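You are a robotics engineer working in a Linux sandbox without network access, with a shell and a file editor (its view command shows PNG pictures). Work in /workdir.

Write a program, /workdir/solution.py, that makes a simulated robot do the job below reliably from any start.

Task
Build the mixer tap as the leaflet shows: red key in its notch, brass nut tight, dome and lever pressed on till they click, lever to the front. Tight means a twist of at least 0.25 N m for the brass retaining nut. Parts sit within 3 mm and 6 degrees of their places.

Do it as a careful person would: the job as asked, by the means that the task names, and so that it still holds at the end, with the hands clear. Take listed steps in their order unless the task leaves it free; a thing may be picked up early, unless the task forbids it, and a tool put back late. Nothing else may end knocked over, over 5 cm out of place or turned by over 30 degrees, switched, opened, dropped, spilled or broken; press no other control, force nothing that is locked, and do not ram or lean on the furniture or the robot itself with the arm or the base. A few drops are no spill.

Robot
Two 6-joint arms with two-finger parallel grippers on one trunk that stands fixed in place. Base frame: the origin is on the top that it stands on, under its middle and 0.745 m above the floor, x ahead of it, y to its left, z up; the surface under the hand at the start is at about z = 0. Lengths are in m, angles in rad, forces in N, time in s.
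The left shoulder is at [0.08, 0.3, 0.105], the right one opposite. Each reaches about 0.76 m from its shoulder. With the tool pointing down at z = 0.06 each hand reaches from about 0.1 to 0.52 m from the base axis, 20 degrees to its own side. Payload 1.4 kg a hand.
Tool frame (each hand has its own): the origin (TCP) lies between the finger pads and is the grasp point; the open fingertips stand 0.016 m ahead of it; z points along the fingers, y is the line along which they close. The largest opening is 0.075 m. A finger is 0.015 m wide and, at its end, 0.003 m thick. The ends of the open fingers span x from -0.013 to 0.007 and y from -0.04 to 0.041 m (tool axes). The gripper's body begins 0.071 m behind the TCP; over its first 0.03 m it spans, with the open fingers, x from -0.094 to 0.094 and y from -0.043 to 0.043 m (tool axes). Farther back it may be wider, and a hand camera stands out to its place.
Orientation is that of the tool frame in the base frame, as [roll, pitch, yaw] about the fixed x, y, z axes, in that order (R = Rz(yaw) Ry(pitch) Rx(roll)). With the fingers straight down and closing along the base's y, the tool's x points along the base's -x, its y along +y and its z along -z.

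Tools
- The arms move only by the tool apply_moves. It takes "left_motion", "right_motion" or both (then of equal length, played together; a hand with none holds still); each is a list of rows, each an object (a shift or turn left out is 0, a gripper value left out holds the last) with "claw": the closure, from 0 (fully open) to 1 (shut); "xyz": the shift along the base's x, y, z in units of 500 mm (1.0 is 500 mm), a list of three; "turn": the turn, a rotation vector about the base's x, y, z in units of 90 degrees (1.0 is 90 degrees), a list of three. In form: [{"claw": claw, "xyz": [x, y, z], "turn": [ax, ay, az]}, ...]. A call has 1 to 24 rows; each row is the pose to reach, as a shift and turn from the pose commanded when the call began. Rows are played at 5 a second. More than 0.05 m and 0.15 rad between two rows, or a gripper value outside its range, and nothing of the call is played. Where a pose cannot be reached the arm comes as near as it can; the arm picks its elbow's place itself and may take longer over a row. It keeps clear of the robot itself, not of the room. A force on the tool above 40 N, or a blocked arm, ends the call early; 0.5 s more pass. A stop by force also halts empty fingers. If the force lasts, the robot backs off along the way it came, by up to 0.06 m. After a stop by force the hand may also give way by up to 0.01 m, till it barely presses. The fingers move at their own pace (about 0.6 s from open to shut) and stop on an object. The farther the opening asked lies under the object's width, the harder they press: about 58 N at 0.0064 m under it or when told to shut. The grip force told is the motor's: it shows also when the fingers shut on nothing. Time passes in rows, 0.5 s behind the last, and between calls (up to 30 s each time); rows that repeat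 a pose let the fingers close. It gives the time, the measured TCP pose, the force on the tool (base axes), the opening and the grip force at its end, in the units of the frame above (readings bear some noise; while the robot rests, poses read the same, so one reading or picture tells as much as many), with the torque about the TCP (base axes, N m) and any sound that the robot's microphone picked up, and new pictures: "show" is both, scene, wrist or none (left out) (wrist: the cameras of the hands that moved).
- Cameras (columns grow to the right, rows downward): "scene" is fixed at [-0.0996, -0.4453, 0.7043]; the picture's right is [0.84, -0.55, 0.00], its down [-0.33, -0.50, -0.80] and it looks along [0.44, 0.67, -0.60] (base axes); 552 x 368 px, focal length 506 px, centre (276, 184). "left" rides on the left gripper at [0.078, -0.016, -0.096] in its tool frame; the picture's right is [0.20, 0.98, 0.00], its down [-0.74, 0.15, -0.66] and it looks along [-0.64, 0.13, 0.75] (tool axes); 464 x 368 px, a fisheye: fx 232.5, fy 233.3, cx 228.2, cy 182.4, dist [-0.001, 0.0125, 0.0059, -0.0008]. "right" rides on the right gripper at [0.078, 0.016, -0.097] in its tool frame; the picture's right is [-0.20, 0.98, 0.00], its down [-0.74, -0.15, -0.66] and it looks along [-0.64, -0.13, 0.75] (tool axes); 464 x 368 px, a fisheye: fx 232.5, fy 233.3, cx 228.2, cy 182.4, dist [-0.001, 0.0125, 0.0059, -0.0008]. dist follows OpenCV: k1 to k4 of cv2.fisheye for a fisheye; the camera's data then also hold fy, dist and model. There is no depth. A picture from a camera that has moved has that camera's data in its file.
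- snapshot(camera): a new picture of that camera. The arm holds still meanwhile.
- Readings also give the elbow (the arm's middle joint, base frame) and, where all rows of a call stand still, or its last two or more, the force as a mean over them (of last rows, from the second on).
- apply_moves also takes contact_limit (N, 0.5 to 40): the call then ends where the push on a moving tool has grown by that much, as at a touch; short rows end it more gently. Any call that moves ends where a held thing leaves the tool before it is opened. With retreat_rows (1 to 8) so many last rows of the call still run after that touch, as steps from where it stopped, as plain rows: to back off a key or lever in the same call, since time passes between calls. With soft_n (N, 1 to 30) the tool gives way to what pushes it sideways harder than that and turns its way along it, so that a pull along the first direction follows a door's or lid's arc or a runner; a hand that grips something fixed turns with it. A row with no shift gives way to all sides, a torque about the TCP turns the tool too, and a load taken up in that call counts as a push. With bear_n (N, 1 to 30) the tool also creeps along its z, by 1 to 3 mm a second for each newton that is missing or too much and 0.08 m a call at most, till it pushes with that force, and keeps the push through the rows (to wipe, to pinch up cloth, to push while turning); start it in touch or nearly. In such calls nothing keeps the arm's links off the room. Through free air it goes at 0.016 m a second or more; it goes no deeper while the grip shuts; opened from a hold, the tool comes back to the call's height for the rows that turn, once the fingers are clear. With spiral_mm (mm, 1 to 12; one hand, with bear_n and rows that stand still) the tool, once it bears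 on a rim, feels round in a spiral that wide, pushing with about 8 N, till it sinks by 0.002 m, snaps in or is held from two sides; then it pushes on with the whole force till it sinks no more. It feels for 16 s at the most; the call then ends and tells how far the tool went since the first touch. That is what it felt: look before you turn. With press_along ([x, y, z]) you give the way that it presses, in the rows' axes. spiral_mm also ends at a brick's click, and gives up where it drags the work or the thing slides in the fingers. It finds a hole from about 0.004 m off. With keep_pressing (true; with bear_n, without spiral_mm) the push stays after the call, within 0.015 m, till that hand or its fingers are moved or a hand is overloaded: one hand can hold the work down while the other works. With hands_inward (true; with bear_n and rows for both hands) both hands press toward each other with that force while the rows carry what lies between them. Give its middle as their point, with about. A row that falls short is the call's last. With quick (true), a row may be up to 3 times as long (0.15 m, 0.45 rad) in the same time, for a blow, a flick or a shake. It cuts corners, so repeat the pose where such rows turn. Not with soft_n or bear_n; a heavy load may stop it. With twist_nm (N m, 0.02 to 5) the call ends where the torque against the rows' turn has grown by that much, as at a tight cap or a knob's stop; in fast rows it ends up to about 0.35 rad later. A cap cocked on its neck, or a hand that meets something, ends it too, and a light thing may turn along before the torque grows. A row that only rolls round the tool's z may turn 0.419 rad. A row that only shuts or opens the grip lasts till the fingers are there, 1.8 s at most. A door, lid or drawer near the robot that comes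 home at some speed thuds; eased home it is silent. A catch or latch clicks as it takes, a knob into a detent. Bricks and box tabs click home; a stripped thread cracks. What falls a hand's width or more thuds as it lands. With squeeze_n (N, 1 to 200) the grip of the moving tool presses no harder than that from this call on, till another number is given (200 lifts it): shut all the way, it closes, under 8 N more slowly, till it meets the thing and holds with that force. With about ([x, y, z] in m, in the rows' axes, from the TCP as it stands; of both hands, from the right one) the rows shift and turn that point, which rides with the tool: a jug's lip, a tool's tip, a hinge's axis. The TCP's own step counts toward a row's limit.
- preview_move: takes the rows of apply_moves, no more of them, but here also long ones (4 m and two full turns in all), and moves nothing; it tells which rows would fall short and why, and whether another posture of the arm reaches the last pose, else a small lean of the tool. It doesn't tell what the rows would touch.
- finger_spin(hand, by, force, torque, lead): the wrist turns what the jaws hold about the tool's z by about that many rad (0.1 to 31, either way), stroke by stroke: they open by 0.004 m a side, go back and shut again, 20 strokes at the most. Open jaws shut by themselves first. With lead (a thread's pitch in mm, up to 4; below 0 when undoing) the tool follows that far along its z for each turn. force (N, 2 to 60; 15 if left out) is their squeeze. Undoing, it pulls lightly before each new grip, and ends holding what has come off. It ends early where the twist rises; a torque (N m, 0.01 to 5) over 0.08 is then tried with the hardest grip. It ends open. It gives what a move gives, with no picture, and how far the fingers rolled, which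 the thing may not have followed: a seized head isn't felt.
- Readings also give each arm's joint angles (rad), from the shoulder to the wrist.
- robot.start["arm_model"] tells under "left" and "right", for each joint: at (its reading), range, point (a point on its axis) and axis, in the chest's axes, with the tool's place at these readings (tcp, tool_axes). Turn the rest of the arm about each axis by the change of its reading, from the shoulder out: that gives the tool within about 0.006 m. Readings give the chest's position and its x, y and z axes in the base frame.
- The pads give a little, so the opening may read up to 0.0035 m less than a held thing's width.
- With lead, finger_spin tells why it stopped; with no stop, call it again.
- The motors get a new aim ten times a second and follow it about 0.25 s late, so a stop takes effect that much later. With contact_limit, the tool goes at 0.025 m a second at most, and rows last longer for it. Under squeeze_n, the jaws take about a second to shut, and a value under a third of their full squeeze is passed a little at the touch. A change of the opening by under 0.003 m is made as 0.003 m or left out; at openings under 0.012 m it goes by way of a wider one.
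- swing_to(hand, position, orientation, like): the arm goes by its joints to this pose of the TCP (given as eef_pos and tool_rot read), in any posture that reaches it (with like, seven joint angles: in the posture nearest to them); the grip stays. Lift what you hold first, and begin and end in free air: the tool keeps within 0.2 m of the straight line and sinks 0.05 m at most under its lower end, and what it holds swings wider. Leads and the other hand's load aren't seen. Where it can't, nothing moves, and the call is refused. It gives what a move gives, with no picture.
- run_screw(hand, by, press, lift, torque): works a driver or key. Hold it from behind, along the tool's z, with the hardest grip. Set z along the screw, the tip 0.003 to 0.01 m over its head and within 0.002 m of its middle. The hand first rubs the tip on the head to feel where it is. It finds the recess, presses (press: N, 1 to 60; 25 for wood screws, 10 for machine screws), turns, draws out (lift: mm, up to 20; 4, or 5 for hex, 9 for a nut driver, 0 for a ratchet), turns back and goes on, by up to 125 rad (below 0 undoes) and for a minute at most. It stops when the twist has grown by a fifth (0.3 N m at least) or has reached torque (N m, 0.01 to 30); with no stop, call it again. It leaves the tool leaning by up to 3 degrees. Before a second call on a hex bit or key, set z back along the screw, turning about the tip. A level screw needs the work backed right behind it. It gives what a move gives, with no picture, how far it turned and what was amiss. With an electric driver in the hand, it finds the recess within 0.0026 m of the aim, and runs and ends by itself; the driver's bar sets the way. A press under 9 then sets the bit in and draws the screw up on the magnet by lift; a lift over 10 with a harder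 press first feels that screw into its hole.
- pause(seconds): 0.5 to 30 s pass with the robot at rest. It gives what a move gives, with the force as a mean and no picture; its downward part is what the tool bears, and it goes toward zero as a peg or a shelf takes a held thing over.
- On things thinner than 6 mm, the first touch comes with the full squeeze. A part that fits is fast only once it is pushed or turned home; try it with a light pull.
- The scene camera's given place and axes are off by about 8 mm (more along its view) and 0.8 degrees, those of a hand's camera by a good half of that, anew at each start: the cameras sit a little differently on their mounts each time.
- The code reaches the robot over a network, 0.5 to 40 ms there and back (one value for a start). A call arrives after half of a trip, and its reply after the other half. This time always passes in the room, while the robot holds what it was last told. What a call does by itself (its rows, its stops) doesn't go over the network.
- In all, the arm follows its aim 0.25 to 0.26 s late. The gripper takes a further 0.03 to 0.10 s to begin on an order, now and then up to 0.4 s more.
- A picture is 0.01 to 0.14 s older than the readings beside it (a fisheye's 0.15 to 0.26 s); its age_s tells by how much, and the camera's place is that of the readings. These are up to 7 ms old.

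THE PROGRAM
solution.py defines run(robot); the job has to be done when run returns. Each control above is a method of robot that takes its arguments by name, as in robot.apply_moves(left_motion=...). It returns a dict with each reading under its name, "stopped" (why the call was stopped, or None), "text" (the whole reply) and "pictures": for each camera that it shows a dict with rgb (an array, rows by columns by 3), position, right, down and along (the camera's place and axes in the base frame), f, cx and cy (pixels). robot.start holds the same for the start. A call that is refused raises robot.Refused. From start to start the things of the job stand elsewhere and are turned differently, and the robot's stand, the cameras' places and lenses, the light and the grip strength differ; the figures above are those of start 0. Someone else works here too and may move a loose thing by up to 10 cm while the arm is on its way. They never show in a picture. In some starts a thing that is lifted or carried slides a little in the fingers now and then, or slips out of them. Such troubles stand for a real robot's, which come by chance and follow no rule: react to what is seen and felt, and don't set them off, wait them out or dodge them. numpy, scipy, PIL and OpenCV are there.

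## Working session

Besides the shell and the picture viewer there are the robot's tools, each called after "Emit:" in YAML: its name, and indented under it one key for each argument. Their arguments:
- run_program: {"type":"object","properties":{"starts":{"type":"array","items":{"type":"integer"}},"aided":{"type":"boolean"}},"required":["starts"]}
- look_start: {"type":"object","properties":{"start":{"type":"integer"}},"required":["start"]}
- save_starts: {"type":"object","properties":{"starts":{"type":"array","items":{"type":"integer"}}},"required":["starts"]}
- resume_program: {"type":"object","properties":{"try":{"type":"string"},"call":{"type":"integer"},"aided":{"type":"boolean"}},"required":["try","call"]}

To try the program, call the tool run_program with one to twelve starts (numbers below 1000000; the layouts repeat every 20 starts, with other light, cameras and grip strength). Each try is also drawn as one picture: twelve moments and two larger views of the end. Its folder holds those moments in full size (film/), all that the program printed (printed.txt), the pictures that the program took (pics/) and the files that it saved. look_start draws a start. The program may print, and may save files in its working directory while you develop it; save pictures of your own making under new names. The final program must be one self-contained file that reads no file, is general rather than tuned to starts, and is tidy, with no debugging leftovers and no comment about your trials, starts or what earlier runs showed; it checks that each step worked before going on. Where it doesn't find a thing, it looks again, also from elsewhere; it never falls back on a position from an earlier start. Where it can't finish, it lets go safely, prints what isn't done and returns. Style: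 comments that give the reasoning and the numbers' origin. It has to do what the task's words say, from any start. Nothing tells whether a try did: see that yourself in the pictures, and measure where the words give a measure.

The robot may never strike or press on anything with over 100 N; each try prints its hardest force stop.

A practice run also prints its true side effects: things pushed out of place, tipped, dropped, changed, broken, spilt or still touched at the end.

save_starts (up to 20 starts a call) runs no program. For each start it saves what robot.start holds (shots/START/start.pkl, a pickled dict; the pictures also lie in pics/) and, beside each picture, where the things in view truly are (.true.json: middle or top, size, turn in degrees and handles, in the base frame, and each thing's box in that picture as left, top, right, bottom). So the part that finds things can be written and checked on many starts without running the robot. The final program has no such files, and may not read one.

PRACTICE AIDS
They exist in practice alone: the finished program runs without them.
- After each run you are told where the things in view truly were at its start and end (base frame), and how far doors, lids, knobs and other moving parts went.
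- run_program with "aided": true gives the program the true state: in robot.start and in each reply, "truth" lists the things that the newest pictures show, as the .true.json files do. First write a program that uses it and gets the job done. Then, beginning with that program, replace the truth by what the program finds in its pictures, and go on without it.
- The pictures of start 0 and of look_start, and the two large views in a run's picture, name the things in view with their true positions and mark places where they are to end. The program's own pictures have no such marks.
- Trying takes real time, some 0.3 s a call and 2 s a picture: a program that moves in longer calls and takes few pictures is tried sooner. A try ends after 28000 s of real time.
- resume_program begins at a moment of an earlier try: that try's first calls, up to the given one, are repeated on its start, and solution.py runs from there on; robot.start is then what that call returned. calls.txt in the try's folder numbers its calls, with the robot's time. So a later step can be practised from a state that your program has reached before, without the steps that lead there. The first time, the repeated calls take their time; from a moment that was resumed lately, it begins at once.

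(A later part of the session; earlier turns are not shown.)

```bash
cd /workdir && cat src/90_job.py | sed -n 1,330p
```

```text
# ---------------------------------------------------------------- the job

PITCH = 1.5 * MM    # of the nut's thread, which takes four turns
THREAD_START = -4 * MM
TIGHT = 0.55        # N m as read: the 0.25 asked for, the wrist's friction, and a margin
SWIVELS = np.array([90, 50, 25]) * DEG
STRAIGHT = 1.8 * DEG    # at the spout's middle that is 2.5 mm


class Job:
    """The steps of the leaflet, each checked before the next."""

    def __init__(self, robot):
        self.rig, self.bench, self.grip = Rig(robot), Bench(), None
        self.done = []          # the parts that are home and fast
        self.stuck = None       # a part that would not go home, and has to come off again
        self.turned = 0.0       # how far the nut has gone along its thread
        self.retrying = False   # whether the step at hand has had a setback

    # ------------------------------------------------------------ finding things

    def begin(self):
        """Look round, learn the arms' and cameras' errors from these pictures, and find everything."""
        rig = self.rig
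        views = survey(rig, rig.hands, UNKNOWN)
        views += [rig.view_of(hand, rig.robot.start) for hand in rig.hands]
        for hand in rig.hands:
            hand.find_mount([view for view in views if view.hand is hand])
        calibrate(rig.hands, views)
        self.locate(views)
        self.bench.first_views, self.bench.first_places = views, self.bench.others(None)

    def free_hands(self):
        return [hand for hand in self.rig.hands if self.grip is None or self.grip.hand is not hand]

    def obstacles(self):
        """What a free hand has to keep clear of."""
        if self.bench.tap is None:
            return UNKNOWN
        return self.bench.things() + ([] if self.grip is None else [(self.grip.part.shape, self.grip.pose())])

    def look_at(self, point, views, closely=False):
        """Add a picture of a point from a new side to the views. False if there is none to be had."""
        things, within = (self.obstacles(), 0.25) if closely else (self.obstacles() + UNKNOWN, 0.42)
        view = look_from_elsewhere(self.rig, self.free_hands(), point, views, things, within)
        views += [view] * (view is not None)
        return view is not None

    def locate(self, views):
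        """Find the board, the tap and every part that is not done with."""
        bench = self.bench
        self.locate_tap(views)
        # One hand's camera does not show the whole board.
        parts = [part for part in PARTS if part not in self.done and self.grip is None]
        last = {part: bench.forget(part) for part in parts}
        try:
            # What is plainly still in its place comes first, so that nothing else is taken for it.
            unmoved = [part for part in parts if last[part] is not None and Search(bench, views, part).verify(last[part])[0] > PLAIN]
            for part in sorted(parts, key=lambda part: part not in unmoved):
                bench.lost.add(part)
                self.find(part, views, last[part])
        finally:
            # The hands keep clear of where a lost part was last, but do not reach for it there.
            bench.loose.update({part: last[part] for part in parts
                                if last[part] is not None and part not in bench.loose and part not in bench.fitted})
        # Which way up a dropped part lies shows only from close by.
        for part in parts:
            if part in bench.dropped - bench.lost and part in bench.loose:
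                pose = bench.loose[part]
                for _ in range(3):
                    self.look_at((pose @ part.middle)[:3, 3], views, closely=True)
                self.find(part, views, pose if bench.over_tap(pose) else None)

    def locate_tap(self, views):
        bench = self.bench
        best = (None, 0.0) if bench.tap is None else fit_tap(bench, views, bench.tap)
        for _ in range(4):
            if best[1] < PLAIN:
                # Only a clearly better fit shows that the slab has moved.
                found = find_tap(bench, views)
                best = found if found[1] > best[1] + 0.03 else best
            trace("tap", best[0] is not None and gap(np.eye(4), best[0]), best[1])
            point = np.array([0.33, 0, RIM_Z]) if best[0] is None else best[0][:3, 3]
            if best[1] > PLAIN or not self.look_at(point - 0.05 * UP, views):
                break
        if best[1] < SEEN:
            raise Setback("the tap is nowhere to be seen")
        if self.grip is None:
            bench.board = find_plate(views, BOARD[0], BOARD_Z, np.arange(-10, 10.1, 0.5) * DEG)
        bench.tap = best[0]

    def find(self, part, views, last):
        """Search for a part. Where the views leave a doubt about it, or about the cartridge's key, more are taken."""
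        for looks_left in range(4, -1, -1):
            support, pose = Search(self.bench, views, part).best(last)
            red = 1.0
            if part is CARTRIDGE and support > SEEN:
                red, pose = key_direction(views, pose)
                # A fallen one may lie on its key, which does not matter till it stands again.
                red += lean_of(pose) > FALLEN
            trace("find " + part.name, gap(np.eye(4), pose), support, red)
            # Without a lead, any place within reach is worth a look.
            point = (pose @ part.middle)[:3, 3] if support > SEEN else self.rig.rng.uniform((0.2, -0.45, 0), (0.45, 0.45, 0))
            if support > PLAIN and red > 0.35 or not looks_left or not self.look_at(point, views):
                break
        if support > SEEN and red > 0.1:
            self.bench.note(part, pose)
            self.bench.lost.discard(part)

    # ------------------------------------------------------------ measuring from close by

    def see_loose(self, part, views, doubt):
        bench, guess, pivot = self.bench, self.bench.loose[part], shift()
        tilt = 1.5 * DEG * (part in (SPOUT, CARTRIDGE) or lean_of(guess) > DEG)
        doubts = [doubt, doubt, 0.7 * doubt, tilt, tilt, 2.5 * DEG * part.keyed]
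        if part in bench.dropped and lean_of(guess) > DEG:
            doubts, pivot = part.tumbled_doubt(doubt, 3 * DEG), part.middle
        pose, support = fit_shape(views, part.gauge, guess, doubts, [(bench.tap_shape(part), bench.tap)], pivot=pivot)
        trace("see " + part.name, gap(guess, pose), support)
        if support < SEEN:
            raise Setback("the %s is not where it was" % part.name)
        bench.loose[part] = pose

    def see_tap(self, view, doubt, hiding=(), but=None):
        bench = self.bench
        pose, support = fit_shape([view], bench.tap_shape(but), bench.tap, [doubt] * 3 + [0.3 * DEG, 0.3 * DEG, 0.5 * DEG], hiding)
        trace("see tap", gap(bench.tap, pose), support)
        # Chrome parts on it hardly show, so less will do once it has been found anew.
        if support < (SEEN if self.retrying else PLAIN):
            raise Setback("the tap is not where it was")
        bench.tap = pose

    def see_on_tap(self, part, view, guess, tilt):
        """A part's pose on the tap near a guess, and how much of it shows there."""
        bench = self.bench
        pose, support = fit_shape([view], part.gauge, bench.tap @ guess, [0.5 * MM, 0.5 * MM, 3 * MM, tilt, tilt, 5 * DEG * part.keyed],
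                                  [(bench.tap_shape(part), bench.tap)])
        own = inverse(bench.tap) @ pose
        # A fit far below the seat has taken other things' edges for the part's.
        return own, support * (own[2, 3] > part.seat - 7 * MM)

    def inspect(self, part, hand):
        """Measure how a part sits on the tap, from a hand that is over it. Returns its height there."""
        bench, view = self.bench, self.rig.look(hand)
        expected = bench.fitted[part]
        self.see_tap(view, 2 * MM, [(part.shape, bench.tap @ expected)], but=part)
        pose, support = self.see_on_tap(part, view, expected, 0.7 * DEG)
        # Round parts have edges in common at any height, so every other height is tried as well.
        heights = np.arange(part.seat, part.entry + 3 * MM, 6 * MM) - expected[2, 3]
        other = max((self.see_on_tap(part, view, shift(z=height) @ expected, 2.5 * DEG) for height in heights), key=support_of)
        trace("on tap " + part.name, gap(np.eye(4), pose), support, gap(np.eye(4), other[0]), other[1])
        if other[1] > support + 0.08 and abs(other[0][2, 3] - pose[2, 3]) > 2 * MM:
            pose, support = other
        if support > SEEN:
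            bench.note(part, bench.tap @ pose)
        if support < SEEN or part not in bench.fitted:
            raise Setback("the %s does not sit as it should" % part.name)
        return pose[2, 3]

    # ------------------------------------------------------------ carrying

    def go_to(self, hand, tool):
        """Take a hand and its load to a pose, with the other hand out of the way."""
        retire(self.rig, self.rig.other(hand), self.obstacles())
        load = None if self.grip is None else load_of(self.grip.part, self.grip.held)
        self.rig.travel(hand, hand.joints_to_reach(tool), self.bench.things(), load)

    def check_grip(self, view, goal, lift):
        """Look at the part in the hand. If it has slipped, the hand must still be able to lower it to its goal."""
        grip = self.grip
        if grip.see(view) and np.isinf(reach_costs(grip.hand, goal, inverse(grip.held)[None], lift, grip.width + GAPE,
                                                   self.bench.things(grip.part))[0]):
            raise Setback("the %s has slipped too far in the fingers" % grip.part.name)

    def close_on(self, grip):
        """Bring the open jaws down on a loose part, as it shows on the way, and shut them. Returns its pose."""
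        rig, loose, hand, part = self.rig, self.bench.loose, grip.hand, grip.part
        views = []
        for doubt, height in ((4 * MM, 0.4 * LIFT), (2 * MM, 0), (1.5 * MM, 0)):
            views.append(rig.look(hand))
            self.see_loose(part, views[-2:], doubt)
            rig.settle(hand, grip.raised(loose[part], height), within=1.2 * MM)
        grip.origin = rig.tool(hand)
        grip.held = inverse(grip.origin) @ loose[part]
        self.shut_on(hand, part, grip.width)
        grip.square()
        self.grip = grip
        return loose.pop(part)

    def shut_on(self, hand, part, width, squeeze=200):
        """Shut the jaws on a part. If they meet something else, it may be anywhere."""
        opening = self.rig.jaws(hand, 0, squeeze)
        if not self.rig.holds(hand, width):
            self.bench.dropped.add(part)
            raise Setback("the jaws shut to %.0f mm on the %s" % (opening / MM, part.name))

    def take(self, part, move, by_waist=False):
        rig, bench, hand = self.rig, self.bench, move.hand
        grip, lift = Grip(rig, hand, part, inverse(move.grasp), by_waist), lift_for(bench, part)
        if by_waist:
            bench.dropped.add(part)
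        rig.jaws(hand, grip.width + GAPE)
        self.go_to(hand, grip.raised(bench.loose[part], LIFT))
        pose = self.close_on(grip)
        if not by_waist:
            bench.dropped.discard(part)
        rig.glide(hand, grip.raised(pose, lift), step=0.008 if bench.over_tap(pose) else 0.025)
        grip.see(rig.look(hand))

    def hand_over(self):
        """Hold a part out by its waist for the other hand to take, unless this hand can as well stand it upright."""
        rig, bench, first = self.rig, self.bench, self.grip
        part = first.part
        alone, move = (way(rig.hands, bench, part, first.hand, inverse(first.held)) for way in (resting_place, meeting))
        trace("meet", move.cost, alone.cost)
        if alone.cost <= move.cost:
            return
        self.go_to(first.hand, first.tool_for(move.place))
        if first.see(rig.look(first.hand)) and np.isinf(sharing_costs(part, inverse(first.held), move.grasp[None])[0]):
            raise Setback("the %s has slipped too far in the fingers" % part.name)
        second = Grip(rig, move.hand, part, inverse(move.grasp))
        ready = second.raised(first.pose(), LIFT)
        rig.jaws(second.hand, part.gape)
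        rig.travel(second.hand, second.hand.joints_to_reach(ready), self.obstacles())
        bench.loose[part] = first.pose()
        try:
            self.close_on(second)
        finally:
            # Whichever hand is not to keep it opens and backs off.
            bench.loose.pop(part, None)
            empty, back = (second, ready) if self.grip is first else (first, rig.tool(first.hand) @ shift(z=-LIFT))
            rig.jaws(empty.hand, empty.width + GAPE)
            rig.glide(empty.hand, back, step=0.012)
            rig.travel(empty.hand, postures(empty.hand)[0], self.obstacles())
        second.see(rig.look(second.hand))

    def let_go(self, rise_by):
        """Open the jaws and draw the hand straight off."""
        grip, self.grip = self.grip, None
        self.rig.jaws(grip.hand, grip.width + GAPE)
        rise(self.rig, grip.hand, rise_by)

    def set_down(self, later=None):
        """Put the part in the hand on the spare place that suits its next move, on the bench as it will be later.

        A fallen one that the hand cannot stand upright goes back to where it lay.
        """
        rig, bench, grip = self.rig, self.bench, self.grip
        place = resting_place(rig.hands, later or bench, grip.part, grip.hand, inverse(grip.held)).place
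        if grip.by_waist and (place is None or not grip.known):
            self.go_to(grip.hand, shift(z=LIFT) @ grip.origin)
            rig.glide(grip.hand, shift(z=2 * MM) @ grip.origin, step=0.008)
            bench.loose[grip.part] = grip.pose()
        elif place is None:
            raise Setback("there is no place to put the %s down" % grip.part.name)
        else:
            self.go_to(grip.hand, grip.raised(place, LIFT))
            if grip.known:
                self.check_grip(rig.look(grip.hand), place, LIFT)
            rig.settle(grip.hand, grip.raised(place, 0.01), within=1.5 * MM)
            grip.lower(place, -0.012)
            rig.ease(grip.hand)
            bench.loose[grip.part] = grip.centred(place)
        if not grip.known:
            bench.dropped.add(grip.part)
        self.let_go(LIFT)

    def put_on(self, yaw):
        """Bring the part in the hand over the tap, slide it on and press it."""
        rig, bench, grip = self.rig, self.bench, self.grip
        part, hand = grip.part, grip.hand

        def over(height):
            return grip.tool_for(bench.tap @ turn(2, yaw) @ shift(z=part.entry + height))

        self.go_to(hand, over(HOVER))
        for doubt, height in ((3 * MM, 0.012), (1.5 * MM, 0.005), (MM, 0.005)):
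            view = rig.look(hand)
            self.check_grip(view, bench.tap @ turn(2, yaw) @ shift(z=part.seat), part.entry - part.seat + HOVER)
            self.see_tap(view, doubt, [(part.shape, grip.pose())])
            rig.settle(hand, over(height))
        rig.snaps -= max(self.spare_snaps(), 0)
        base = grip.slide_in(bench.tap @ turn(2, yaw), (bench.tap_shape(), bench.tap))
        mark("in", self, base)
        grip.press(base, part.push)
        height, aside = max(grip.height(base), part.seat), length((inverse(base) @ grip.pose())[:2, 3])
        if self.spare_snaps() < 1 and (height > part.caught + 3 * MM or aside > 8 * MM):
            raise Setback("the %s ends up %.0f mm over its seat and %.0f mm aside" % (part.name, (height - part.seat) / MM, aside / MM))
        bench.fitted[part] = seat_of(part, yaw) if part is SPOUT else shift(z=height)
        self.let_go(part.entry + HOVER - height)
        self.inspect(part, hand)

    # ------------------------------------------------------------ working on the tap

    def best_reach(self, costs_of):
        """The hand and the index at which costs_of(hand) is least."""
        costs = np.array([costs_of(hand) for hand in self.rig.hands])
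        side, *index = np.unravel_index(costs.argmin(), costs.shape)
        if not np.isfinite(costs.min()):
            raise Setback("no hand can get at the tap")
        return (self.rig.hands[side], *index)

    def press_from_above(self, part):
        """Press a part home with the fingertips, which cannot slide off as the pads may."""
        rig, bench = self.rig, self.bench
        opening, height = part.crown
        tools, now = fingers_at(height, HEADINGS, LEANS), bench.fitted[part]
        # The fingertips are meant to touch, so the part counts as lower than it is.
        things = bench.fixtures() + [(placed(part.shape, shift(z=-0.006) @ now), bench.tap)]
        hand, k = self.best_reach(lambda hand: lean_costs() + reach_costs(hand, bench.tap @ now, tools, 0.035, opening, things))
        rig.jaws(hand, opening)
        grip = Grip(rig, hand, part, inverse(tools[k]))
        self.go_to(hand, bench.tap @ now @ shift(z=0.035) @ tools[k])
        for doubt, lift in ((3 * MM, 0.024), (1.5 * MM, 0.008)):
            self.see_tap(rig.look(hand), doubt)
            rig.settle(hand, bench.tap @ shift(z=now[2, 3] + lift) @ tools[k])
        grip.lower(bench.tap, part.seat - 0.003)
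        grip.press(bench.tap, 33)
        rise(rig, hand, 0.035)
        rig.jaws(hand, part.gape)
        return self.inspect(part, hand)

    def screw_down(self):
        """Run the nut down in strokes of the whole hand about the tap's axis, and tighten it."""
        rig, bench = self.rig, self.bench

        def stroke_costs(hand):
            """The cost per turn of strokes, by lean, first heading and number of headings."""
```

```bash
cd /workdir && cat src/90_job.py | sed -n 330,660p
```

```text
            """The cost per turn of strokes, by lean, first heading and number of headings."""
            costs = own_costs(NUT) + reach_costs(hand, bench.tap @ shift(z=NUT.seat), grasps(NUT), 0.04, NUT.gape, bench.things())
            costs = costs.reshape(-1, len(COMPASS))
            worst = np.maximum.accumulate([np.roll(costs, k, 1) for k in range(25)])
            return np.moveaxis((worst + 3) / np.maximum(np.arange(25) - 4, 1e-3)[:, None, None], 0, -1)

        hand, lean, first, count = self.best_reach(stroke_costs)
        lean, first, span = LEANS[lean * len(COMPASS)], COMPASS[first], COMPASS[count]
        trace("strokes", hand.side, np.degrees([lean, span]))

        def tool(angle, lift=0.0):
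            """The tool at the nut, so far into a stroke."""
            height = np.clip(THREAD_START - PITCH * self.turned / (2 * np.pi), NUT.seat, THREAD_START)
            return bench.tap @ fingers_at(height + NUT.tip + lift, first - angle, lean)

        def angle_now():
            now = inverse(bench.tap) @ rig.tool(hand)
            return wrap(first - span / 2 - np.arctan2(-now[0, 1], now[1, 1])) + span / 2

        def swing(angle, lift=0.0, **options):
            angles = np.linspace(angle_now(), angle, int(abs(angle - angle_now()) / 0.13) + 2)[1:]
            return rig.follow(hand, tool(angles, lift), **options)

        def grip_at(angle):
            rig.jaws(hand, NUT.gape)
            swing(angle)
            rig.settle(hand, tool(angle), within=1.5 * MM)
            # With this squeeze the pads slip at about 0.6 N m, which spares the thread.
            self.shut_on(hand, NUT, NUT.width, squeeze=45)

        def tighten():
            """Twist harder and harder. True once the nut stands up to it."""
            start, felt = angle_now(), [0.0]
            while len(felt) < 14 and angle_now() - start < 25 * DEG and felt[-1] < TIGHT:
                rig.bear(hand, tool(angle_now() + DEG), bench.tap[:3, 3], torque=-min(0.15 * len(felt), TIGHT) * UP)
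                rig.move(hand, [{}] * 3)
                felt.append(rig.torque(hand)[2])
            trace("twist", np.round(felt, 2), np.degrees(angle_now() - start))
            self.turned += angle_now() - start
            rig.ease(hand)
            return np.sort(felt)[-2:].mean() > TIGHT - 0.1 or max(felt) >= TIGHT

        rig.jaws(hand, NUT.gape)
        self.go_to(hand, tool(span / 2, 0.04))
        for doubt, lift in ((3 * MM, 0.015), (1.5 * MM, 0)):
            self.see_tap(rig.look(hand), doubt)
            rig.settle(hand, tool(span / 2, lift), within=1.5 * MM)
        tight, most = False, self.turned + 6 * 2 * np.pi
        while not tight and self.turned < most:
            grip_at(0)
            try:
                free = swing(span, -MM, twist_nm=0.3)
            finally:
                self.turned += angle_now()
            trace("stroke", np.degrees(self.turned), rig.force(hand), rig.torque(hand))
            if not free or self.turned > 4.3 * 2 * np.pi:
                grip_at(span / 3)
                tight = tighten()
        # Tight long before the thread's end means that it is cocked: back it off again.
        cocked = tight and self.turned < 3 * 2 * np.pi
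        while cocked and self.turned > -span / 2:
            grip_at(span)
            swing(0)
            self.turned -= span
        rig.jaws(hand, NUT.gape)
        swing(span / 2)
        rise(rig, hand, 0.04)
        if cocked or not tight:
            self.turned, self.stuck = 0.0, NUT
            raise Setback("the nut binds on its thread" if cocked else "the nut turns without getting tight")
        bench.fitted[NUT] = seat_of(NUT)
        if self.inspect(NUT, hand) > NUT.seat + 3 * MM:
            raise Setback("the nut is tight, but not down")

    def swivel(self, goal=0.0, within=0.6 * STRAIGHT):
        """Measure the spout's yaw from above its tube, and lead it round to the goal unless it is within so much of it."""
        rig, bench = self.rig, self.bench
        for _ in range(6):
            yaw = yaw_of(bench.fitted[SPOUT])
            # Shorter ways cost more, but may be easier to reach.
            ends = yaw + np.clip(wrap(goal - yaw), -SWIVELS, SWIVELS)
            hand, way, k = self.best_reach(lambda hand: [
                swivel_costs(hand, bench, np.linspace(yaw, end, 4)) + 4 * abs(wrap(goal - end)) for end in ends])
            end = ends[way]

            def tool(angle, lift=0.0):
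                return bench.tap @ shift(z=SPOUT.seat + lift) @ turn(2, angle) @ tube_grasps()[0][k]

            rig.jaws(hand, TUBE_GAPE)
            self.go_to(hand, tool(yaw, LIFT))
            yaw = self.spout_yaw(hand)
            if abs(wrap(goal - yaw)) > within:
                rig.glide(hand, tool(yaw, LIFT / 2))
                rig.settle(hand, tool(yaw), within=2 * MM)
                # A light grip centres the tube and lets it slide.
                rig.jaws(hand, 0, squeeze=8)
                rig.follow(hand, tool(yaw + np.linspace(0, wrap(end - yaw), int(abs(wrap(end - yaw)) / 0.06) + 2)[1:]))
                rig.settle(hand, tool(end), within=MM)
                bench.fitted[SPOUT] = seat_of(SPOUT, end)
                rig.jaws(hand, TUBE_GAPE)
                rise(rig, hand, LIFT)
                yaw = self.spout_yaw(hand)
            if abs(wrap(goal - yaw)) <= max(within, STRAIGHT):
                return
        raise Setback("the spout does not stay where it is turned to")

    def spout_yaw(self, hand):
        """Measure the fitted spout's yaw; it may have swung far from where it was."""
        bench, view = self.bench, self.rig.look(hand)
        self.see_tap(view, 2 * MM, [(SPOUT.shape, bench.tap @ bench.fitted[SPOUT])], but=SPOUT)
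        pose, support = fit_spout(bench, [view])
        trace("spout yaw", np.degrees(yaw_of(pose)), support)
        if support < SEEN:
            raise Setback("the spout does not show where it was")
        bench.fitted[SPOUT] = pose
        return yaw_of(pose)

    # ------------------------------------------------------------ the leaflet's steps

    def make_room(self):
        """Move aside the parts that could hardly be taken once the spout's tube hangs over them."""
        hands, bench = self.rig.hands, self.bench
        later = bench.with_spout(0.0)
        for part in PARTS[1:]:
            if self.grip is None and part not in bench.lost:
                picks = pick_costs(hands, bench, part)
                if pick_costs(hands, later, part).min() > picks.min() + 4:
                    move = relay(hands, later, part, best_few(hands, grasps(part), picks))
                    trace("plan", part.name, "aside", move.cost)
                    if move.hand is not None:
                        self.take(part, move)
            if self.grip is not None:
                self.set_down(later)

    def clear_way_to(self, part):
        """Swivel the spout aside if a part that is wanted has got under its tube all the same."""
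        bench, now = self.bench, yaw_of(self.bench.fitted[SPOUT])
        turns = np.array([0, -40, 40, -80, 80]) * DEG
        costs = [access_cost(self.rig.hands, bench.with_spout(now + angle), part) for angle in turns]
        best = np.argmin(costs + (turns != 0) * (8 + np.abs(turns) + swivel_room(bench, now, now + turns)))
        if best:
            self.swivel(now + turns[best])

    def pick_up(self, part, detour):
        """Take a loose part. True if that is with the grasp that is to put it on the tap."""
        hands, bench = self.rig.hands, self.bench
        if part in bench.lost:
            raise Setback("the %s cannot be made out" % part.name)
        if part is not SPOUT:
            self.clear_way_to(part)
        fallen = has_fallen(hands, bench, part)
        move = plan_rescue(hands, bench, part) if fallen else plan(hands, bench, part, detour)
        trace("plan", part.name, move.hand.side, move.cost, np.degrees(np.arccos(-move.grasp[2, 2])), move.place is None, fallen)
        self.take(part, move, by_waist=fallen)
        return move.place is None

    def fetch(self, part):
        """Get a part into a hand that can put it on the tap. Returns its yaw there."""
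        bench = self.bench
        for detour in (4, 8, 30, 30, 30):
            direct = self.grip is not None or self.pick_up(part, detour)
            # After two setbacks with one grip, a fresh one is taken.
            sound = self.grip.known and self.grip.setbacks < 2
            if sound and self.grip.by_waist:
                mark("waist", self)
                self.hand_over()
            elif sound and direct and part not in bench.dropped:
                costs, yaws = fitting_costs(self.grip.hand, bench, part, turn(2, COMPASS) @ inverse(self.grip.held))
                if np.isfinite(costs[0]):
                    return yaws[0]
            self.set_down()
            if part in bench.dropped:
                self.look_again()
        raise Setback("no hand can bring the %s to the tap" % part.name)

    def spare_snaps(self):
        """Snaps heard beyond one each for dome and lever once these are done: negative if one has popped loose."""
        return self.rig.snaps - len({DOME, LEVER}.intersection(self.done))

    def keep_snapped(self):
        """Press the uppermost part again if a knock has popped it loose."""
        if self.spare_snaps() < 0:
            self.press_from_above(self.done[-1])
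        if self.spare_snaps() < 0:
            raise Setback("the dome or the lever has popped loose")

    def make_fast(self, part):
        """Get a part that is on the tap home. The spout's own weight does that."""
        if part is NUT:
            return self.screw_down()
        if part is CARTRIDGE:
            home = part.seat + 2.5 * MM
            fast = self.bench.fitted[part][2, 3] < home or self.press_from_above(part) < home
        elif part is not SPOUT and self.spare_snaps() < 1:
            self.press_from_above(part)
            fast = self.spare_snaps() > 0
        else:
            fast = True
        if not fast:
            self.stuck = part
            raise Setback("the %s does not go home" % part.name)

    def fit(self, part):
        """Get a part from where it is onto its seat, and make it fast."""
        bench = self.bench
        if part in self.done:
            return
        if self.stuck is part and part in bench.fitted:
            bench.loose[part] = bench.forget(part)
        if part not in bench.fitted:
            yaw = self.fetch(part)
            self.stuck = None
            mark("taken", self, yaw)
            self.put_on(yaw)
        self.make_fast(part)
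        self.book(part)

    def book(self, part):
        """Count a part as done."""
        if part is not SPOUT:
            self.bench.forget(part)
            self.bench.fitted[part] = seat_of(part)
        self.done.append(part)
        self.grip = self.stuck = None

    def turn_to_front(self, last):
        """Point the spout to the front as far as is due after the last part that was fitted."""
        # Swivelling under the dome can pop that loose. So the spout is set true
        # before the dome goes on, and at the end only if it has been moved since.
        if last is NUT or last is SPOUT and abs(yaw_of(self.bench.fitted[SPOUT])) > 3 * DEG:
            self.swivel()
        elif last is LEVER:
            self.swivel(within=STRAIGHT)

    def stand_clear(self):
        for hand in self.free_hands():
            retire(self.rig, hand, self.obstacles())

    # ------------------------------------------------------------ after a setback

    def draw_back(self):
        """Take the load off the arms and raise them, with the part if a hand still has it."""
        rig, bench, grip = self.rig, self.bench, self.grip
        on_tap = set(bench.fitted) | ({grip.part} if grip is not None and bench.over_tap(grip.pose()) else set())
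        pressed = on_tap.intersection((DOME, LEVER)).difference(self.done)
        # Whatever went wrong after its click, that part is home.
        if pressed and self.spare_snaps() > 0:
            self.book(pressed.pop())
        elif grip is not None and not grip.holds():
            # It is looked for first on the tap if it was over that, else where it was taken from.
            fall = max(grip.height(bench.tap) - grip.part.entry, 0)
            bench.loose[grip.part] = shift(z=-fall) @ grip.pose() if grip.part in on_tap else grip.origin @ grip.held
            bench.dropped.add(grip.part)
            self.grip = None
        for hand in rig.hands:
            hand.failures.append(rig.tool(hand))
            rig.ease(hand)
            if hand not in self.free_hands():
                above = bench.tap[2, 3] + grip.part.entry + HOVER - grip.pose()[2, 3]
                grip.setbacks += 1
                rise(rig, hand, max(above, 0.005), step=0.006)
            elif rig.tool(hand)[2, 3] < 0.215:
                if rig.opening(hand) > 5 * MM:
                    rig.jaws(hand, rig.opening(hand) + 0.015)
                rise(rig, hand, 0.215 - rig.tool(hand)[2, 3])

    def look_again(self):
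        """Find everything anew that is not in a hand."""
        rig, bench = self.rig, self.bench
        if bench.tap is None:
            return self.begin()
        views = [] if self.grip is None else [rig.look(self.grip.hand)]
        views += survey(rig, self.free_hands(), self.obstacles() + UNKNOWN)
        self.locate(views)
        mark("located", self)
        if SPOUT in self.done:
            pose, support = fit_spout(bench, best_views(views, bench.tap[:3, 3])[:3])
            if support > SEEN:
                bench.fitted[SPOUT] = pose

    def insist(self, step, *what):
        """Do a step, and after a setback look again and try anew."""
        for tries_left in range(TRIES - 1, -1, -1):
            self.retrying = tries_left < TRIES - 1
            try:
                if self.retrying:
                    self.draw_back()
                    self.look_again()
                return step(*what)
            except MISHAPS as why:
                print("Setback: %s" % why)
                trace("setback", why)
                if not tries_left:
                    raise

    def give_up(self):
        """Put down what is held and take the hands away, as far as that can be done."""
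        for step in (self.draw_back, lambda: self.grip and self.set_down(), self.stand_clear):
            try:
                step()
            except MISHAPS as why:
                print("While giving up: %s" % why)


TRIES = 8


def run(robot):
    job = Job(robot)
    try:
        job.insist(lambda: job.bench.tap is not None or job.begin())
        job.insist(job.make_room)
        for part in PARTS:
            job.insist(job.fit, part)
            mark("fitted", job, part)
            job.insist(job.turn_to_front, part)
            job.insist(job.keep_snapped)
        job.insist(job.stand_clear)
        print("The tap is built.")
    except MISHAPS as why:
        job.give_up()
        print("Not done: %s (%s)." % (", ".join(part.name for part in PARTS if part not in job.done) or "the last checks", why))
```

```bash
cd /workdir && cat src/65_find.py
```

```text
# ---------------------------------------------------------------- what is where

def seat_of(part, yaw=0.0):
    """A part's pose on the tap when it is home. The tube's weight tips the spout within its play."""
    droop = shift(0, 0.6 * MM, 0.5 * MM) @ turn(0, 1.4 * DEG) if part is SPOUT else np.eye(4)
    return shift(z=part.seat) @ turn(2, yaw) @ droop


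class Bench:
    """The poses of the board, the tap and the loose parts, and of the fitted parts on the tap."""

    def __init__(self):
        self.board = self.tap = None
        self.loose, self.fitted = {}, {}
        self.lost = set(PARTS)      # the parts that the last search did not find
        self.dropped = set()        # and those that have left a hand, and may lie any way up
        self.first_views, self.first_places = [], []

    def tap_shape(self, but=None):
        return SLAB + BODY + [solid for part, seat in self.fitted.items() if part is not but for solid in placed(part.shape, seat)]

    def leaflet(self):
        """The leaflet counts as standing right behind the board, unless a part has rolled farther than that."""
        depths = [clearance([(LEAFLET, self.board)], carry(pose, part.skin), 0) for part, pose in self.loose.items()]
        return LEAFLET, self.board @ shift(-1.1 * min(depths + [0]))

    def fixtures(self):
        return [(ROOM, np.eye(4)), (KIT, self.board), self.leaflet()]

    def others(self, but):
        return [(part.shape, pose) for part, pose in self.loose.items() if part is not but]

    def things(self, but=None):
        return self.fixtures() + [(self.tap_shape(but), self.tap)] + self.others(but)

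    def with_spout(self, yaw):
        """The bench as it will be with the spout on the tap at this yaw."""
        later = copy.copy(self)
        later.fitted = {**self.fitted, SPOUT: seat_of(SPOUT, yaw)}
        return later

    def over_tap(self, pose):
        """Whether a pose is near the tap's axis, so that a part there is on the tap or above it."""
        return length((inverse(self.tap) @ pose)[:2, 3]) < 0.025

    def forget(self, part):
        """Strike a part off. Returns its pose, if it had one."""
        return self.tap @ self.fitted.pop(part) if part in self.fitted else self.loose.pop(part, None)

    def note(self, part, pose):
        """File a part's measured pose. It counts as loose unless it is square on the tap and far enough down."""
        self.forget(part)
        own = inverse(self.tap) @ pose
        square = self.over_tap(pose) and lean_of(own) < 6 * DEG and (part not in (CARTRIDGE, LEVER) or abs(yaw_of(own)) < 8 * DEG)
        if not square or own[2, 3] > part.caught:
            self.loose[part] = pose
        elif part is SPOUT:
            self.fitted[part] = seat_of(part, yaw_of(own))
        else:
            self.fitted[part] = shift(z=max(own[2, 3], part.seat)) @ turn(2, yaw_of(own) * (part is LEVER))

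    def floor_at(self, points):
        """The height of the table, board, mat or slab under points (x, y)."""
        heights = np.zeros(np.shape(points)[:-1])
        for (block,), pose in ((BOARD, self.board), (MAT, self.board), (SLAB, self.tap)):
            own = (points - pose[:2, 3]) @ pose[:2, :2]
            inside = ((own > block.low[:2]) & (own < block.high[:2])).all(-1)
            heights[inside] = pose[2, 3] + block.high[2]
        return heights


# ---------------------------------------------------------------- searching the pictures

# Of a thing's contours about half show as edges, and under a quarter where it is not.
SEEN, PLAIN = 0.28, 0.39
FALLEN = 40 * DEG   # a part that leans more is out of reach of its usual grasps
CELL = 1.5 * MM     # about what a pixel covers in the survey's pictures
BALL = unit(np.array([corner for corner in itertools.product((-1.0, 0, 1), repeat=3) if any(corner)]))


def level_grid(centre, half, cell):
    """Points of a level rectangle, so many cells to either side of a centre."""
    steps = [np.arange(-count, count + 1) * cell for count in half]
    return centre + np.stack(np.broadcast_arrays(steps[0][:, None], steps[1], 0.0), -1)


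def edge_field(view, grid):
    """The edges that a view shows on a grid, as complex numbers: strength (0 to 1) and twice the direction."""
    pixels = view.project(grid)
    tones = sample(view.tones, pixels)
    slopes = (cv2.Sobel(tones, cv2.CV_32F, 0, 1) + 1j * cv2.Sobel(tones, cv2.CV_32F, 1, 0)) / 8
    field = (slopes ** 2).sum(-1) / ((np.abs(slopes) ** 2).sum(-1) + (0.035 * (tones[..., 0] + 25)) ** 2)
    shown = cv2.erode(view.shows(pixels).astype(np.uint8), np.ones((3, 3), np.uint8))
    real, imaginary = (cv2.GaussianBlur(-part * shown, (0, 0), 1) for part in (field.real, field.imag))
    return real + 1j * imaginary, shown


def votes(field, places, directions, reach):
    """How well a field's edges bear out contour points (cells from its middle), for each shift within reach."""
    windows = np.lib.stride_tricks.sliding_window_view(field, tuple(2 * np.array(reach) + 1))
    last = np.array(windows.shape[:2]) - 1
    cells = np.clip(np.rint(places + last / 2), 0, last).astype(int)
    weights = (unit(directions) @ [1, -1j]).astype(np.complex64) ** 2
    return np.tensordot(weights, windows[cells[:, 0], cells[:, 1]], 1).real / max(len(cells), 1)


def find_plate(views, block, height, yaws):
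    """The pose of a block that lies flat somewhere in front of the robot, from the edges of its top."""
    centre, cell, reach = np.array([0.34, 0, height]), 2 * CELL, (70, 130)
    middle, half = (block.high + block.low) / 2, (block.high - block.low) / 2
    extent = np.abs(carry(turn(2, yaws), np.array([half, half * [1, -1, 1]])))[..., :2].max((0, 1))
    fields, shown = zip(*(edge_field(view, level_grid(centre, reach + np.ceil(extent / cell), cell)) for view in views))
    field = np.sum(fields, 0) / (np.sum(shown, 0, np.float32) + 1)
    points, directions = block.contours(None, 0.01)
    top = points[:, 2] == block.high[2]
    scores = np.array([votes(field, carry(spin, points[top] - middle)[:, :2] / cell, carry(spin, directions[top])[:, :2], reach)
                       for spin in turn(2, yaws)])
    k, i, j = np.unravel_index(scores.argmax(), scores.shape)
    return pose_of(level_grid(centre, reach, cell)[i, j]) @ turn(2, yaws[k]) @ shift(-middle[0], -middle[1], -block.high[2])


def fit_tap(bench, views, guess):
    return fit_shape(best_views(views, guess[:3, 3])[:4], bench.tap_shape(SPOUT), guess, [3 * MM, 3 * MM, MM, 0, 0, DEG])


def find_tap(bench, views):
    """The tap's pose, and how much of it shows. Of the slab's two long sides, the body stands at the back."""
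    slab = SLAB[0]
    plate = find_plate(views, slab, RIM_Z + slab.high[2], np.arange(0, 180, 1.5) * DEG)
    guesses = [plate, plate @ shift(y=slab.low[1] + slab.high[1]) @ turn(2, np.pi)]
    return max((fit_tap(bench, views, guess) for guess in guesses), key=support_of)


def fit_spout(bench, views):
    """The fitted spout's pose on the tap, and how much of its tube shows there. It may have swung round."""
    def fit(yaw):
        pose, support = fit_shape(views, SPOUT.limb, bench.tap @ seat_of(SPOUT, yaw), [0.3 * MM, 0.3 * MM, MM, 0.7 * DEG, 0, 3 * DEG],
                                  [(bench.tap_shape(SPOUT), bench.tap)])
        return seat_of(SPOUT, yaw_of(inverse(bench.tap) @ pose)), support

    last = yaw_of(bench.fitted[SPOUT])
    near = fit(last)
    return near if near[1] > PLAIN else max(map(fit, last + np.arange(-90, 91, 6) * DEG), key=support_of)


def best_views(views, point, things=()):
    """The views in the order of how well they show a point: near, steep and unhidden ones first."""
    def rank(view):
        away = view.eye - point
        sight = point + np.linspace(0.03, 0.25, 23)[:, None] * unit(away)
        return length(away) ** 2 / max(away[2], MM) + 2 * (not view.shows(view.project(point))) + 2 * (clearance(things, sight, 0.01) < 0)

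    return sorted(views, key=rank)


@functools.lru_cache(None)
def outline_from(part, direction):
    return seen_contours(part.shape, 0.3 * unit(np.array(direction, float)) + 0.02 * UP, 4 * MM)


def changes(view, before):
    """How much a view differs from an earlier one from the same posture (0 to 1), and where both show the room."""
    own = np.moveaxis(np.indices(view.clear.shape)[::-1], 0, -1)
    pixels = before.project(view.on_level(own, BOARD_Z))
    both = view.shows(own) & before.shows(pixels)
    new, old = (np.log(cv2.GaussianBlur(rgb.astype(np.float32), (0, 0), 0.8) + 20) for rgb in (view.rgb, sample(before.rgb, pixels)))
    # The exposure differs, edges may lie a pixel apart, and grain makes up to 4 per cent.
    old += np.median((new - old)[both], 0)
    beyond = np.maximum(new - cv2.dilate(old, None), cv2.erode(old, None) - new).max(-1)
    return np.dstack([np.clip((cv2.morphologyEx(beyond, cv2.MORPH_CLOSE, None) - 0.04) / 0.12, 0, 1) * both, both])


class Newness:
    """For each cell of the space over the table, the share of the views that show something new in it."""

    CELL, CORNER, SIZE = 5 * MM, np.array([0.05, -0.7, 0.002]), (130, 280, 22)

    def __init__(self, bench, views, part):
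        self.grid = self.CORNER + np.moveaxis(np.indices(self.SIZE), 0, -1) * self.CELL
        self.floor = bench.floor_at(self.grid[:, :, 0, :2])
        sums = np.zeros(self.SIZE + (2,)) + (0.2, 1)
        for view in views:
            for before in [before for before in bench.first_views if length(gap(before.pose, view.pose)) < 0.06][:1]:
                nearness = np.minimum(0.4 / length(self.grid - view.eye), 1)
                sums += sample(changes(view, before), view.project(self.grid)) * nearness[..., None] ** 2
        self.share = sums[..., 0] / sums[..., 1] * (self.grid[..., 2] > self.floor[..., None] - self.CELL)
        # Where a part was at first has changed anyhow, and where another is now there is no room for this one.
        self.discount(bench.first_places, 6 * MM, 0.7)
        self.discount([(bench.tap_shape(part), bench.tap)] + bench.others(part), 0, 0)

    def discount(self, things, margin, factor):
        some = self.share > 0.2
        self.share[some] *= np.where(clearance(things, self.grid[some][:, None], 0) < margin, factor, 1)

    def rest(self, part, poses):
        """These poses, let down till the part touches the floor, and how likely each is."""
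        def cells(points):
            return np.moveaxis(np.clip(np.rint((points - self.CORNER) / self.CELL), 0, np.array(self.SIZE) - 1).astype(int), -1, 0)

        points = carry(poses, part.skin)
        heights = points[..., 2] - self.floor[tuple(cells(points)[:2])]
        poses = shift(z=-heights.min(1)) @ poses
        # Things come to lie low: 10 mm more cost as much as 3 per cent less newness.
        return poses, self.share[tuple(cells(carry(poses, part.skin)))].mean(1) - 3 * (heights.mean(1) - heights.min(1))

    def guesses(self, part, rng):
        """Poses that fill new space, the likeliest first, and how likely each is: random ones, bettered step by step."""
        weights, found = self.share.ravel() ** 6, []
        for _ in range(5):
            spots = self.grid.reshape(-1, 3)[rng.choice(len(weights), 10000, p=weights / weights.sum())]
            turned = pose_of(spots, Rotation.random(len(spots), rng).as_matrix())
            poses, scores = self.rest(part, turned @ pose_of(-rng.choice(part.skin, len(spots))))
            found.append(poses[np.argsort(-scores)[:200]])
        poses, scores = self.rest(part, np.vstack(found))
        for step in np.geomspace(8 * MM, 2 * MM, 60):
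            slides, tilts = rng.normal(size=(2, len(poses), 3)) * step
            nudges = pose_of(slides, Rotation.from_rotvec(tilts / length(part.skin - part.middle[:3, 3]).max()).as_matrix())
            trials, new = self.rest(part, poses @ part.middle @ nudges @ inverse(part.middle))
            poses[new > scores], scores = trials[new > scores], np.maximum(new, scores)
        return poses[np.argsort(-scores)], -np.sort(-scores)


def distinct(part, poses, apart, count):
    """The indices of the first so many poses that lie apart from each other."""
    places, kept = carry(poses, np.array([0 * UP, 0.03 * UP, part.middle[:3, 3] * 2])), []
    for k, place in enumerate(places):
        if len(kept) < count and (length(places[kept] - place).max(-1) > apart).all():
            kept.append(k)
    return kept


class Search:
    """Looks for a part in a set of views, by the edges that these show on the level of its middle."""

    CENTRE, HALF = np.array([0.35, 0, 0]), (300, 560)

    def __init__(self, bench, views, part):
        self.bench, self.views, self.part = bench, views, part
        self.tap = [(bench.tap_shape(part), bench.tap)]
        self.level = BOARD_Z + part.bulk[:, 2].mean()
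        self.grid = level_grid(self.CENTRE + self.level * UP, self.HALF, CELL)

    def cells(self, view, points):
        """Where the view's rays through points meet the level, in cells from the grid's middle."""
        rays = points - view.eye
        return (view.eye + rays * (self.level - view.eye[2]) / rays[..., 2:] - self.CENTRE)[..., :2] / CELL

    def fields(self):
        """Each view's edges and where it shows the level, without those of the other loose parts."""
        fields = {}
        for view in self.views:
            field, shown = edge_field(view, self.grid)
            for other, pose in self.bench.loose.items():
                for centre, radius in zip(carry(pose, other.bulk[:, :3]), other.bulk[:, 3]) if other is not self.part else ():
                    rim = self.cells(view, centre + radius * BALL) + self.HALF
                    cv2.fillConvexPoly(shown, cv2.convexHull(np.clip(rim[:, ::-1], -1e4, 1e4).astype(np.int32)), 0)
            fields[view] = field * shown, shown
        return fields

    def spots(self):
        """The places on the floor within reach where most views show more edges than round about."""
        bench, grid, spots = self.bench, self.grid[::3, ::3], []
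        maps = [np.ma.array(cv2.GaussianBlur(np.abs(field) ** 2, (0, 0), 6)[::3, ::3],
                            mask=(shown[::3, ::3] == 0) | (length(grid - view.eye) > 0.6)) for view, (field, shown) in self.fields.items()]
        busy = np.ma.median(np.ma.array(maps), 0).filled(0).astype(np.float32)
        busy -= 0.5 * cv2.GaussianBlur(busy, (0, 0), 10)
        busy[(length(np.abs(grid[..., :2]) - (0.06, 0.3)) > 0.55) | (grid[..., 0] < 0.1)] = -1
        busy[clearance([(ROOM, shift()), (LEAFLET, bench.board)], grid[..., None, :], 0.005) < 0] = -1
        for _ in range(170):
            spots.append(grid[np.unravel_index(busy.argmax(), busy.shape)][:2])
            busy[np.abs(grid[..., :2] - spots[-1]).max(-1) < 0.022] = -1
        return np.column_stack([spots, bench.floor_at(np.array(spots))])

    def best_near(self, poses, reach):
        """Of these poses, each shifted on the level within reach, the one that the edges bear out best."""
        scores = np.zeros((len(poses), 2 * reach + 1, 2 * reach + 1))
        # The three best views decide; the next two settle ties.
        for weight, view in zip((1, 1, 1, 0.5, 0.5), best_views(self.views, poses[0, :3, 3] + 0.02 * UP, self.tap)):
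            for score, pose, eye in zip(scores, poses, carry(inverse(poses), view.eye)):
                points, directions = outline_from(self.part, tuple(np.rint(4 * unit(eye - 0.02 * UP)).astype(int)))
                ends = self.cells(view, carry(pose, np.array([points, points + MM * directions])))
                score += weight * votes(self.fields[view][0], ends[0], ends[1] - ends[0], (reach, reach))
        k, i, j = np.unravel_index(scores.argmax(), scores.shape)
        return scores.max(), shift((i - reach) * CELL, (j - reach) * CELL) @ poses[k]

    def guesses(self, stance):
        """The likeliest poses of the part in a stance on the floor."""
        part, poses = self.part, []
        # Yaws so close together that the part's far end moves by under 12 mm.
        yaws = np.linspace(0, 2 * np.pi, int(length(part.bulk[:, :2]).max() / (2 * MM)) + 1, endpoint=False)
        found = [self.best_near(pose_of(spot) @ turn(2, yaws) @ stance, 15) for spot in self.spots]
        for _, pose in sorted(found, key=lambda entry: -entry[0]):
            new = all(length(gap(pose, other) * [1, 1, 1, 0.02, 0.02, 0.02 * part.keyed]) > 0.008 for other in poses)
            if len(poses) < 5 and new and part_room(part, pose, [(BODY, self.bench.tap)]) > -0.012:
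                poses.append(pose)
        return poses

    def verify(self, guess, tilt=0.0, tumbled=False):
        """How much of the part shows in the pose that fits best near a guess, and that pose."""
        part, pivot = self.part, shift()
        views = best_views(self.views, guess[:3, 3] + 0.02 * UP, self.tap)[:3]
        tilt = max(tilt, 3 * DEG * (part is SPOUT or lean_of(guess) > 2 * DEG))
        doubt = [3 * MM, 3 * MM, (3 if tilt else 1.5) * MM, tilt, tilt, 2 * DEG * bool(part.limb)]
        if tumbled or lean_of(guess) > FALLEN:
            doubt, pivot = part.tumbled_doubt(3.5 * MM, 6 * DEG), part.middle
        pose, _ = fit_shape(views, part.shape, guess, doubt, self.tap, pivot=pivot)
        # Each view may be off by itself. A lone limb is no proof: one bar looks like another.
        shown = [np.mean([fit_shape([view], shape, pose, [1.5 * MM] * 3 + [0] * 3, self.tap)[1] for view in views])
                 for shape in [part.shape] + [part.core] * bool(part.limb)]
        # On the tap, a round part that may be anywhere is credited with less: the tap's own rings look like its rings.
        credit = 0.15 * (part in self.bench.dropped and not part.keyed and self.bench.over_tap(pose))
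        return np.prod(shown) ** (1 / len(shown)) - credit, pose

    def standing(self):
        for stance in self.part.stances:
            yield [self.verify(guess) for guess in self.guesses(stance)]

    def tumbled(self):
        """The part in any pose, in the three largest patches of what has changed since the first survey."""
        part, rng = self.part, np.random.default_rng(0)
        newness = Newness(self.bench, self.views, part) if self.bench.first_views else None
        for _ in range(3 * bool(newness)):
            poses, scores = newness.guesses(part, rng)
            some = distinct(part, poses, 4 * MM, 300)
            edges, near = map(np.array, zip(*(self.best_near(pose[None], 4) for pose in poses[some])))
            near = near[np.argsort(-edges - 2 * scores[some])]
            guesses = list(near[distinct(part, near, 8 * MM, 14)]) + [pose for other, pose in self.bench.loose.items() if other is part]
            found = [self.verify(guess, tumbled=True) for guess in guesses]
            # Flat parts look much the same upside down, and what stands nearly upright is likely to stand quite so.
            pose = max(found, key=lambda entry: entry[0])[1]
            found += [self.verify(pose @ part.middle @ turn(1, angle) @ inverse(part.middle), tumbled=True) for angle in (0, np.pi)]
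            support, pose = max(found, key=lambda entry: entry[0])
            level = self.verify(pose_of(pose[:3, 3]) @ turn(2, yaw_of(pose)))
            yield [level] if lean_of(pose) < 6 * DEG and level[0] > support - 0.04 else found
            newness.discount([(part.shape, poses[0])], 0.02, 0.3)

    def findings(self, last):
        """Lists of what verify gives: where the part was last, then in the places that are less and less likely."""
        bench, part = self.bench, self.part
        if last is not None:
            yield [self.verify(last)]
        if last is not None and bench.over_tap(last):
            spin = turn(2, yaw_of(inverse(bench.tap) @ last))
            yield [self.verify(bench.tap @ shift(z=height) @ spin, tilt) for tilt in (DEG, 6 * DEG)
                   for height in np.arange(part.seat, part.entry + 7 * MM, 7 * MM)]
        for search in (self.tumbled, self.standing) if part in bench.dropped else (self.standing, self.tumbled):
            yield from search()

    def best(self, last):
        """How much of the part shows where it most likely is, and its pose there."""
        best = (0.0, last)
        for found in self.findings(last):
            best = max(found + [best], key=lambda entry: entry[0])
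            if best[0] > PLAIN:
                break
        return best


def key_direction(views, pose):
    """The cartridge's pose, turned till its key lies where the views show red; and how red that is (0 to 1)."""
    poses = pose @ turn(2, np.arange(0, 360, 5) * DEG)
    places = np.array([(0, -20.5, 27), (0, -19.5, 32)]) * MM
    redness = []
    for view in best_views(views, carry(pose, places[0]))[:6]:
        grey, red, yellow = np.moveaxis(view.tones, -1, 0)
        # More red than green, and no more green than blue: brass and the board are out.
        tint = cv2.GaussianBlur(np.clip(np.minimum(red, 1.5 * red - yellow) / (grey + 25) - 0.1, 0, 1), (0, 0), 1)
        fitted = fit_shape([view], CARTRIDGE.shape[-1:], pose, [1.5 * MM] * 3 + [0] * 3)[0] @ inverse(pose) @ poses
        eyes = unit(carry(inverse(poses), view.eye) - places[0])
        facing = np.column_stack([eyes[:, 1] < 0.1, (eyes[:, 1] < 0.35) & (eyes[:, 2] > 0)])
        pixels = view.project(carry(fitted, places))
        redness.append((sample(tint, pixels) * view.shows(pixels) * facing).max(1))
    redness = np.sum(redness, 0)
    return redness.max(), poses[redness.argmax()]
```

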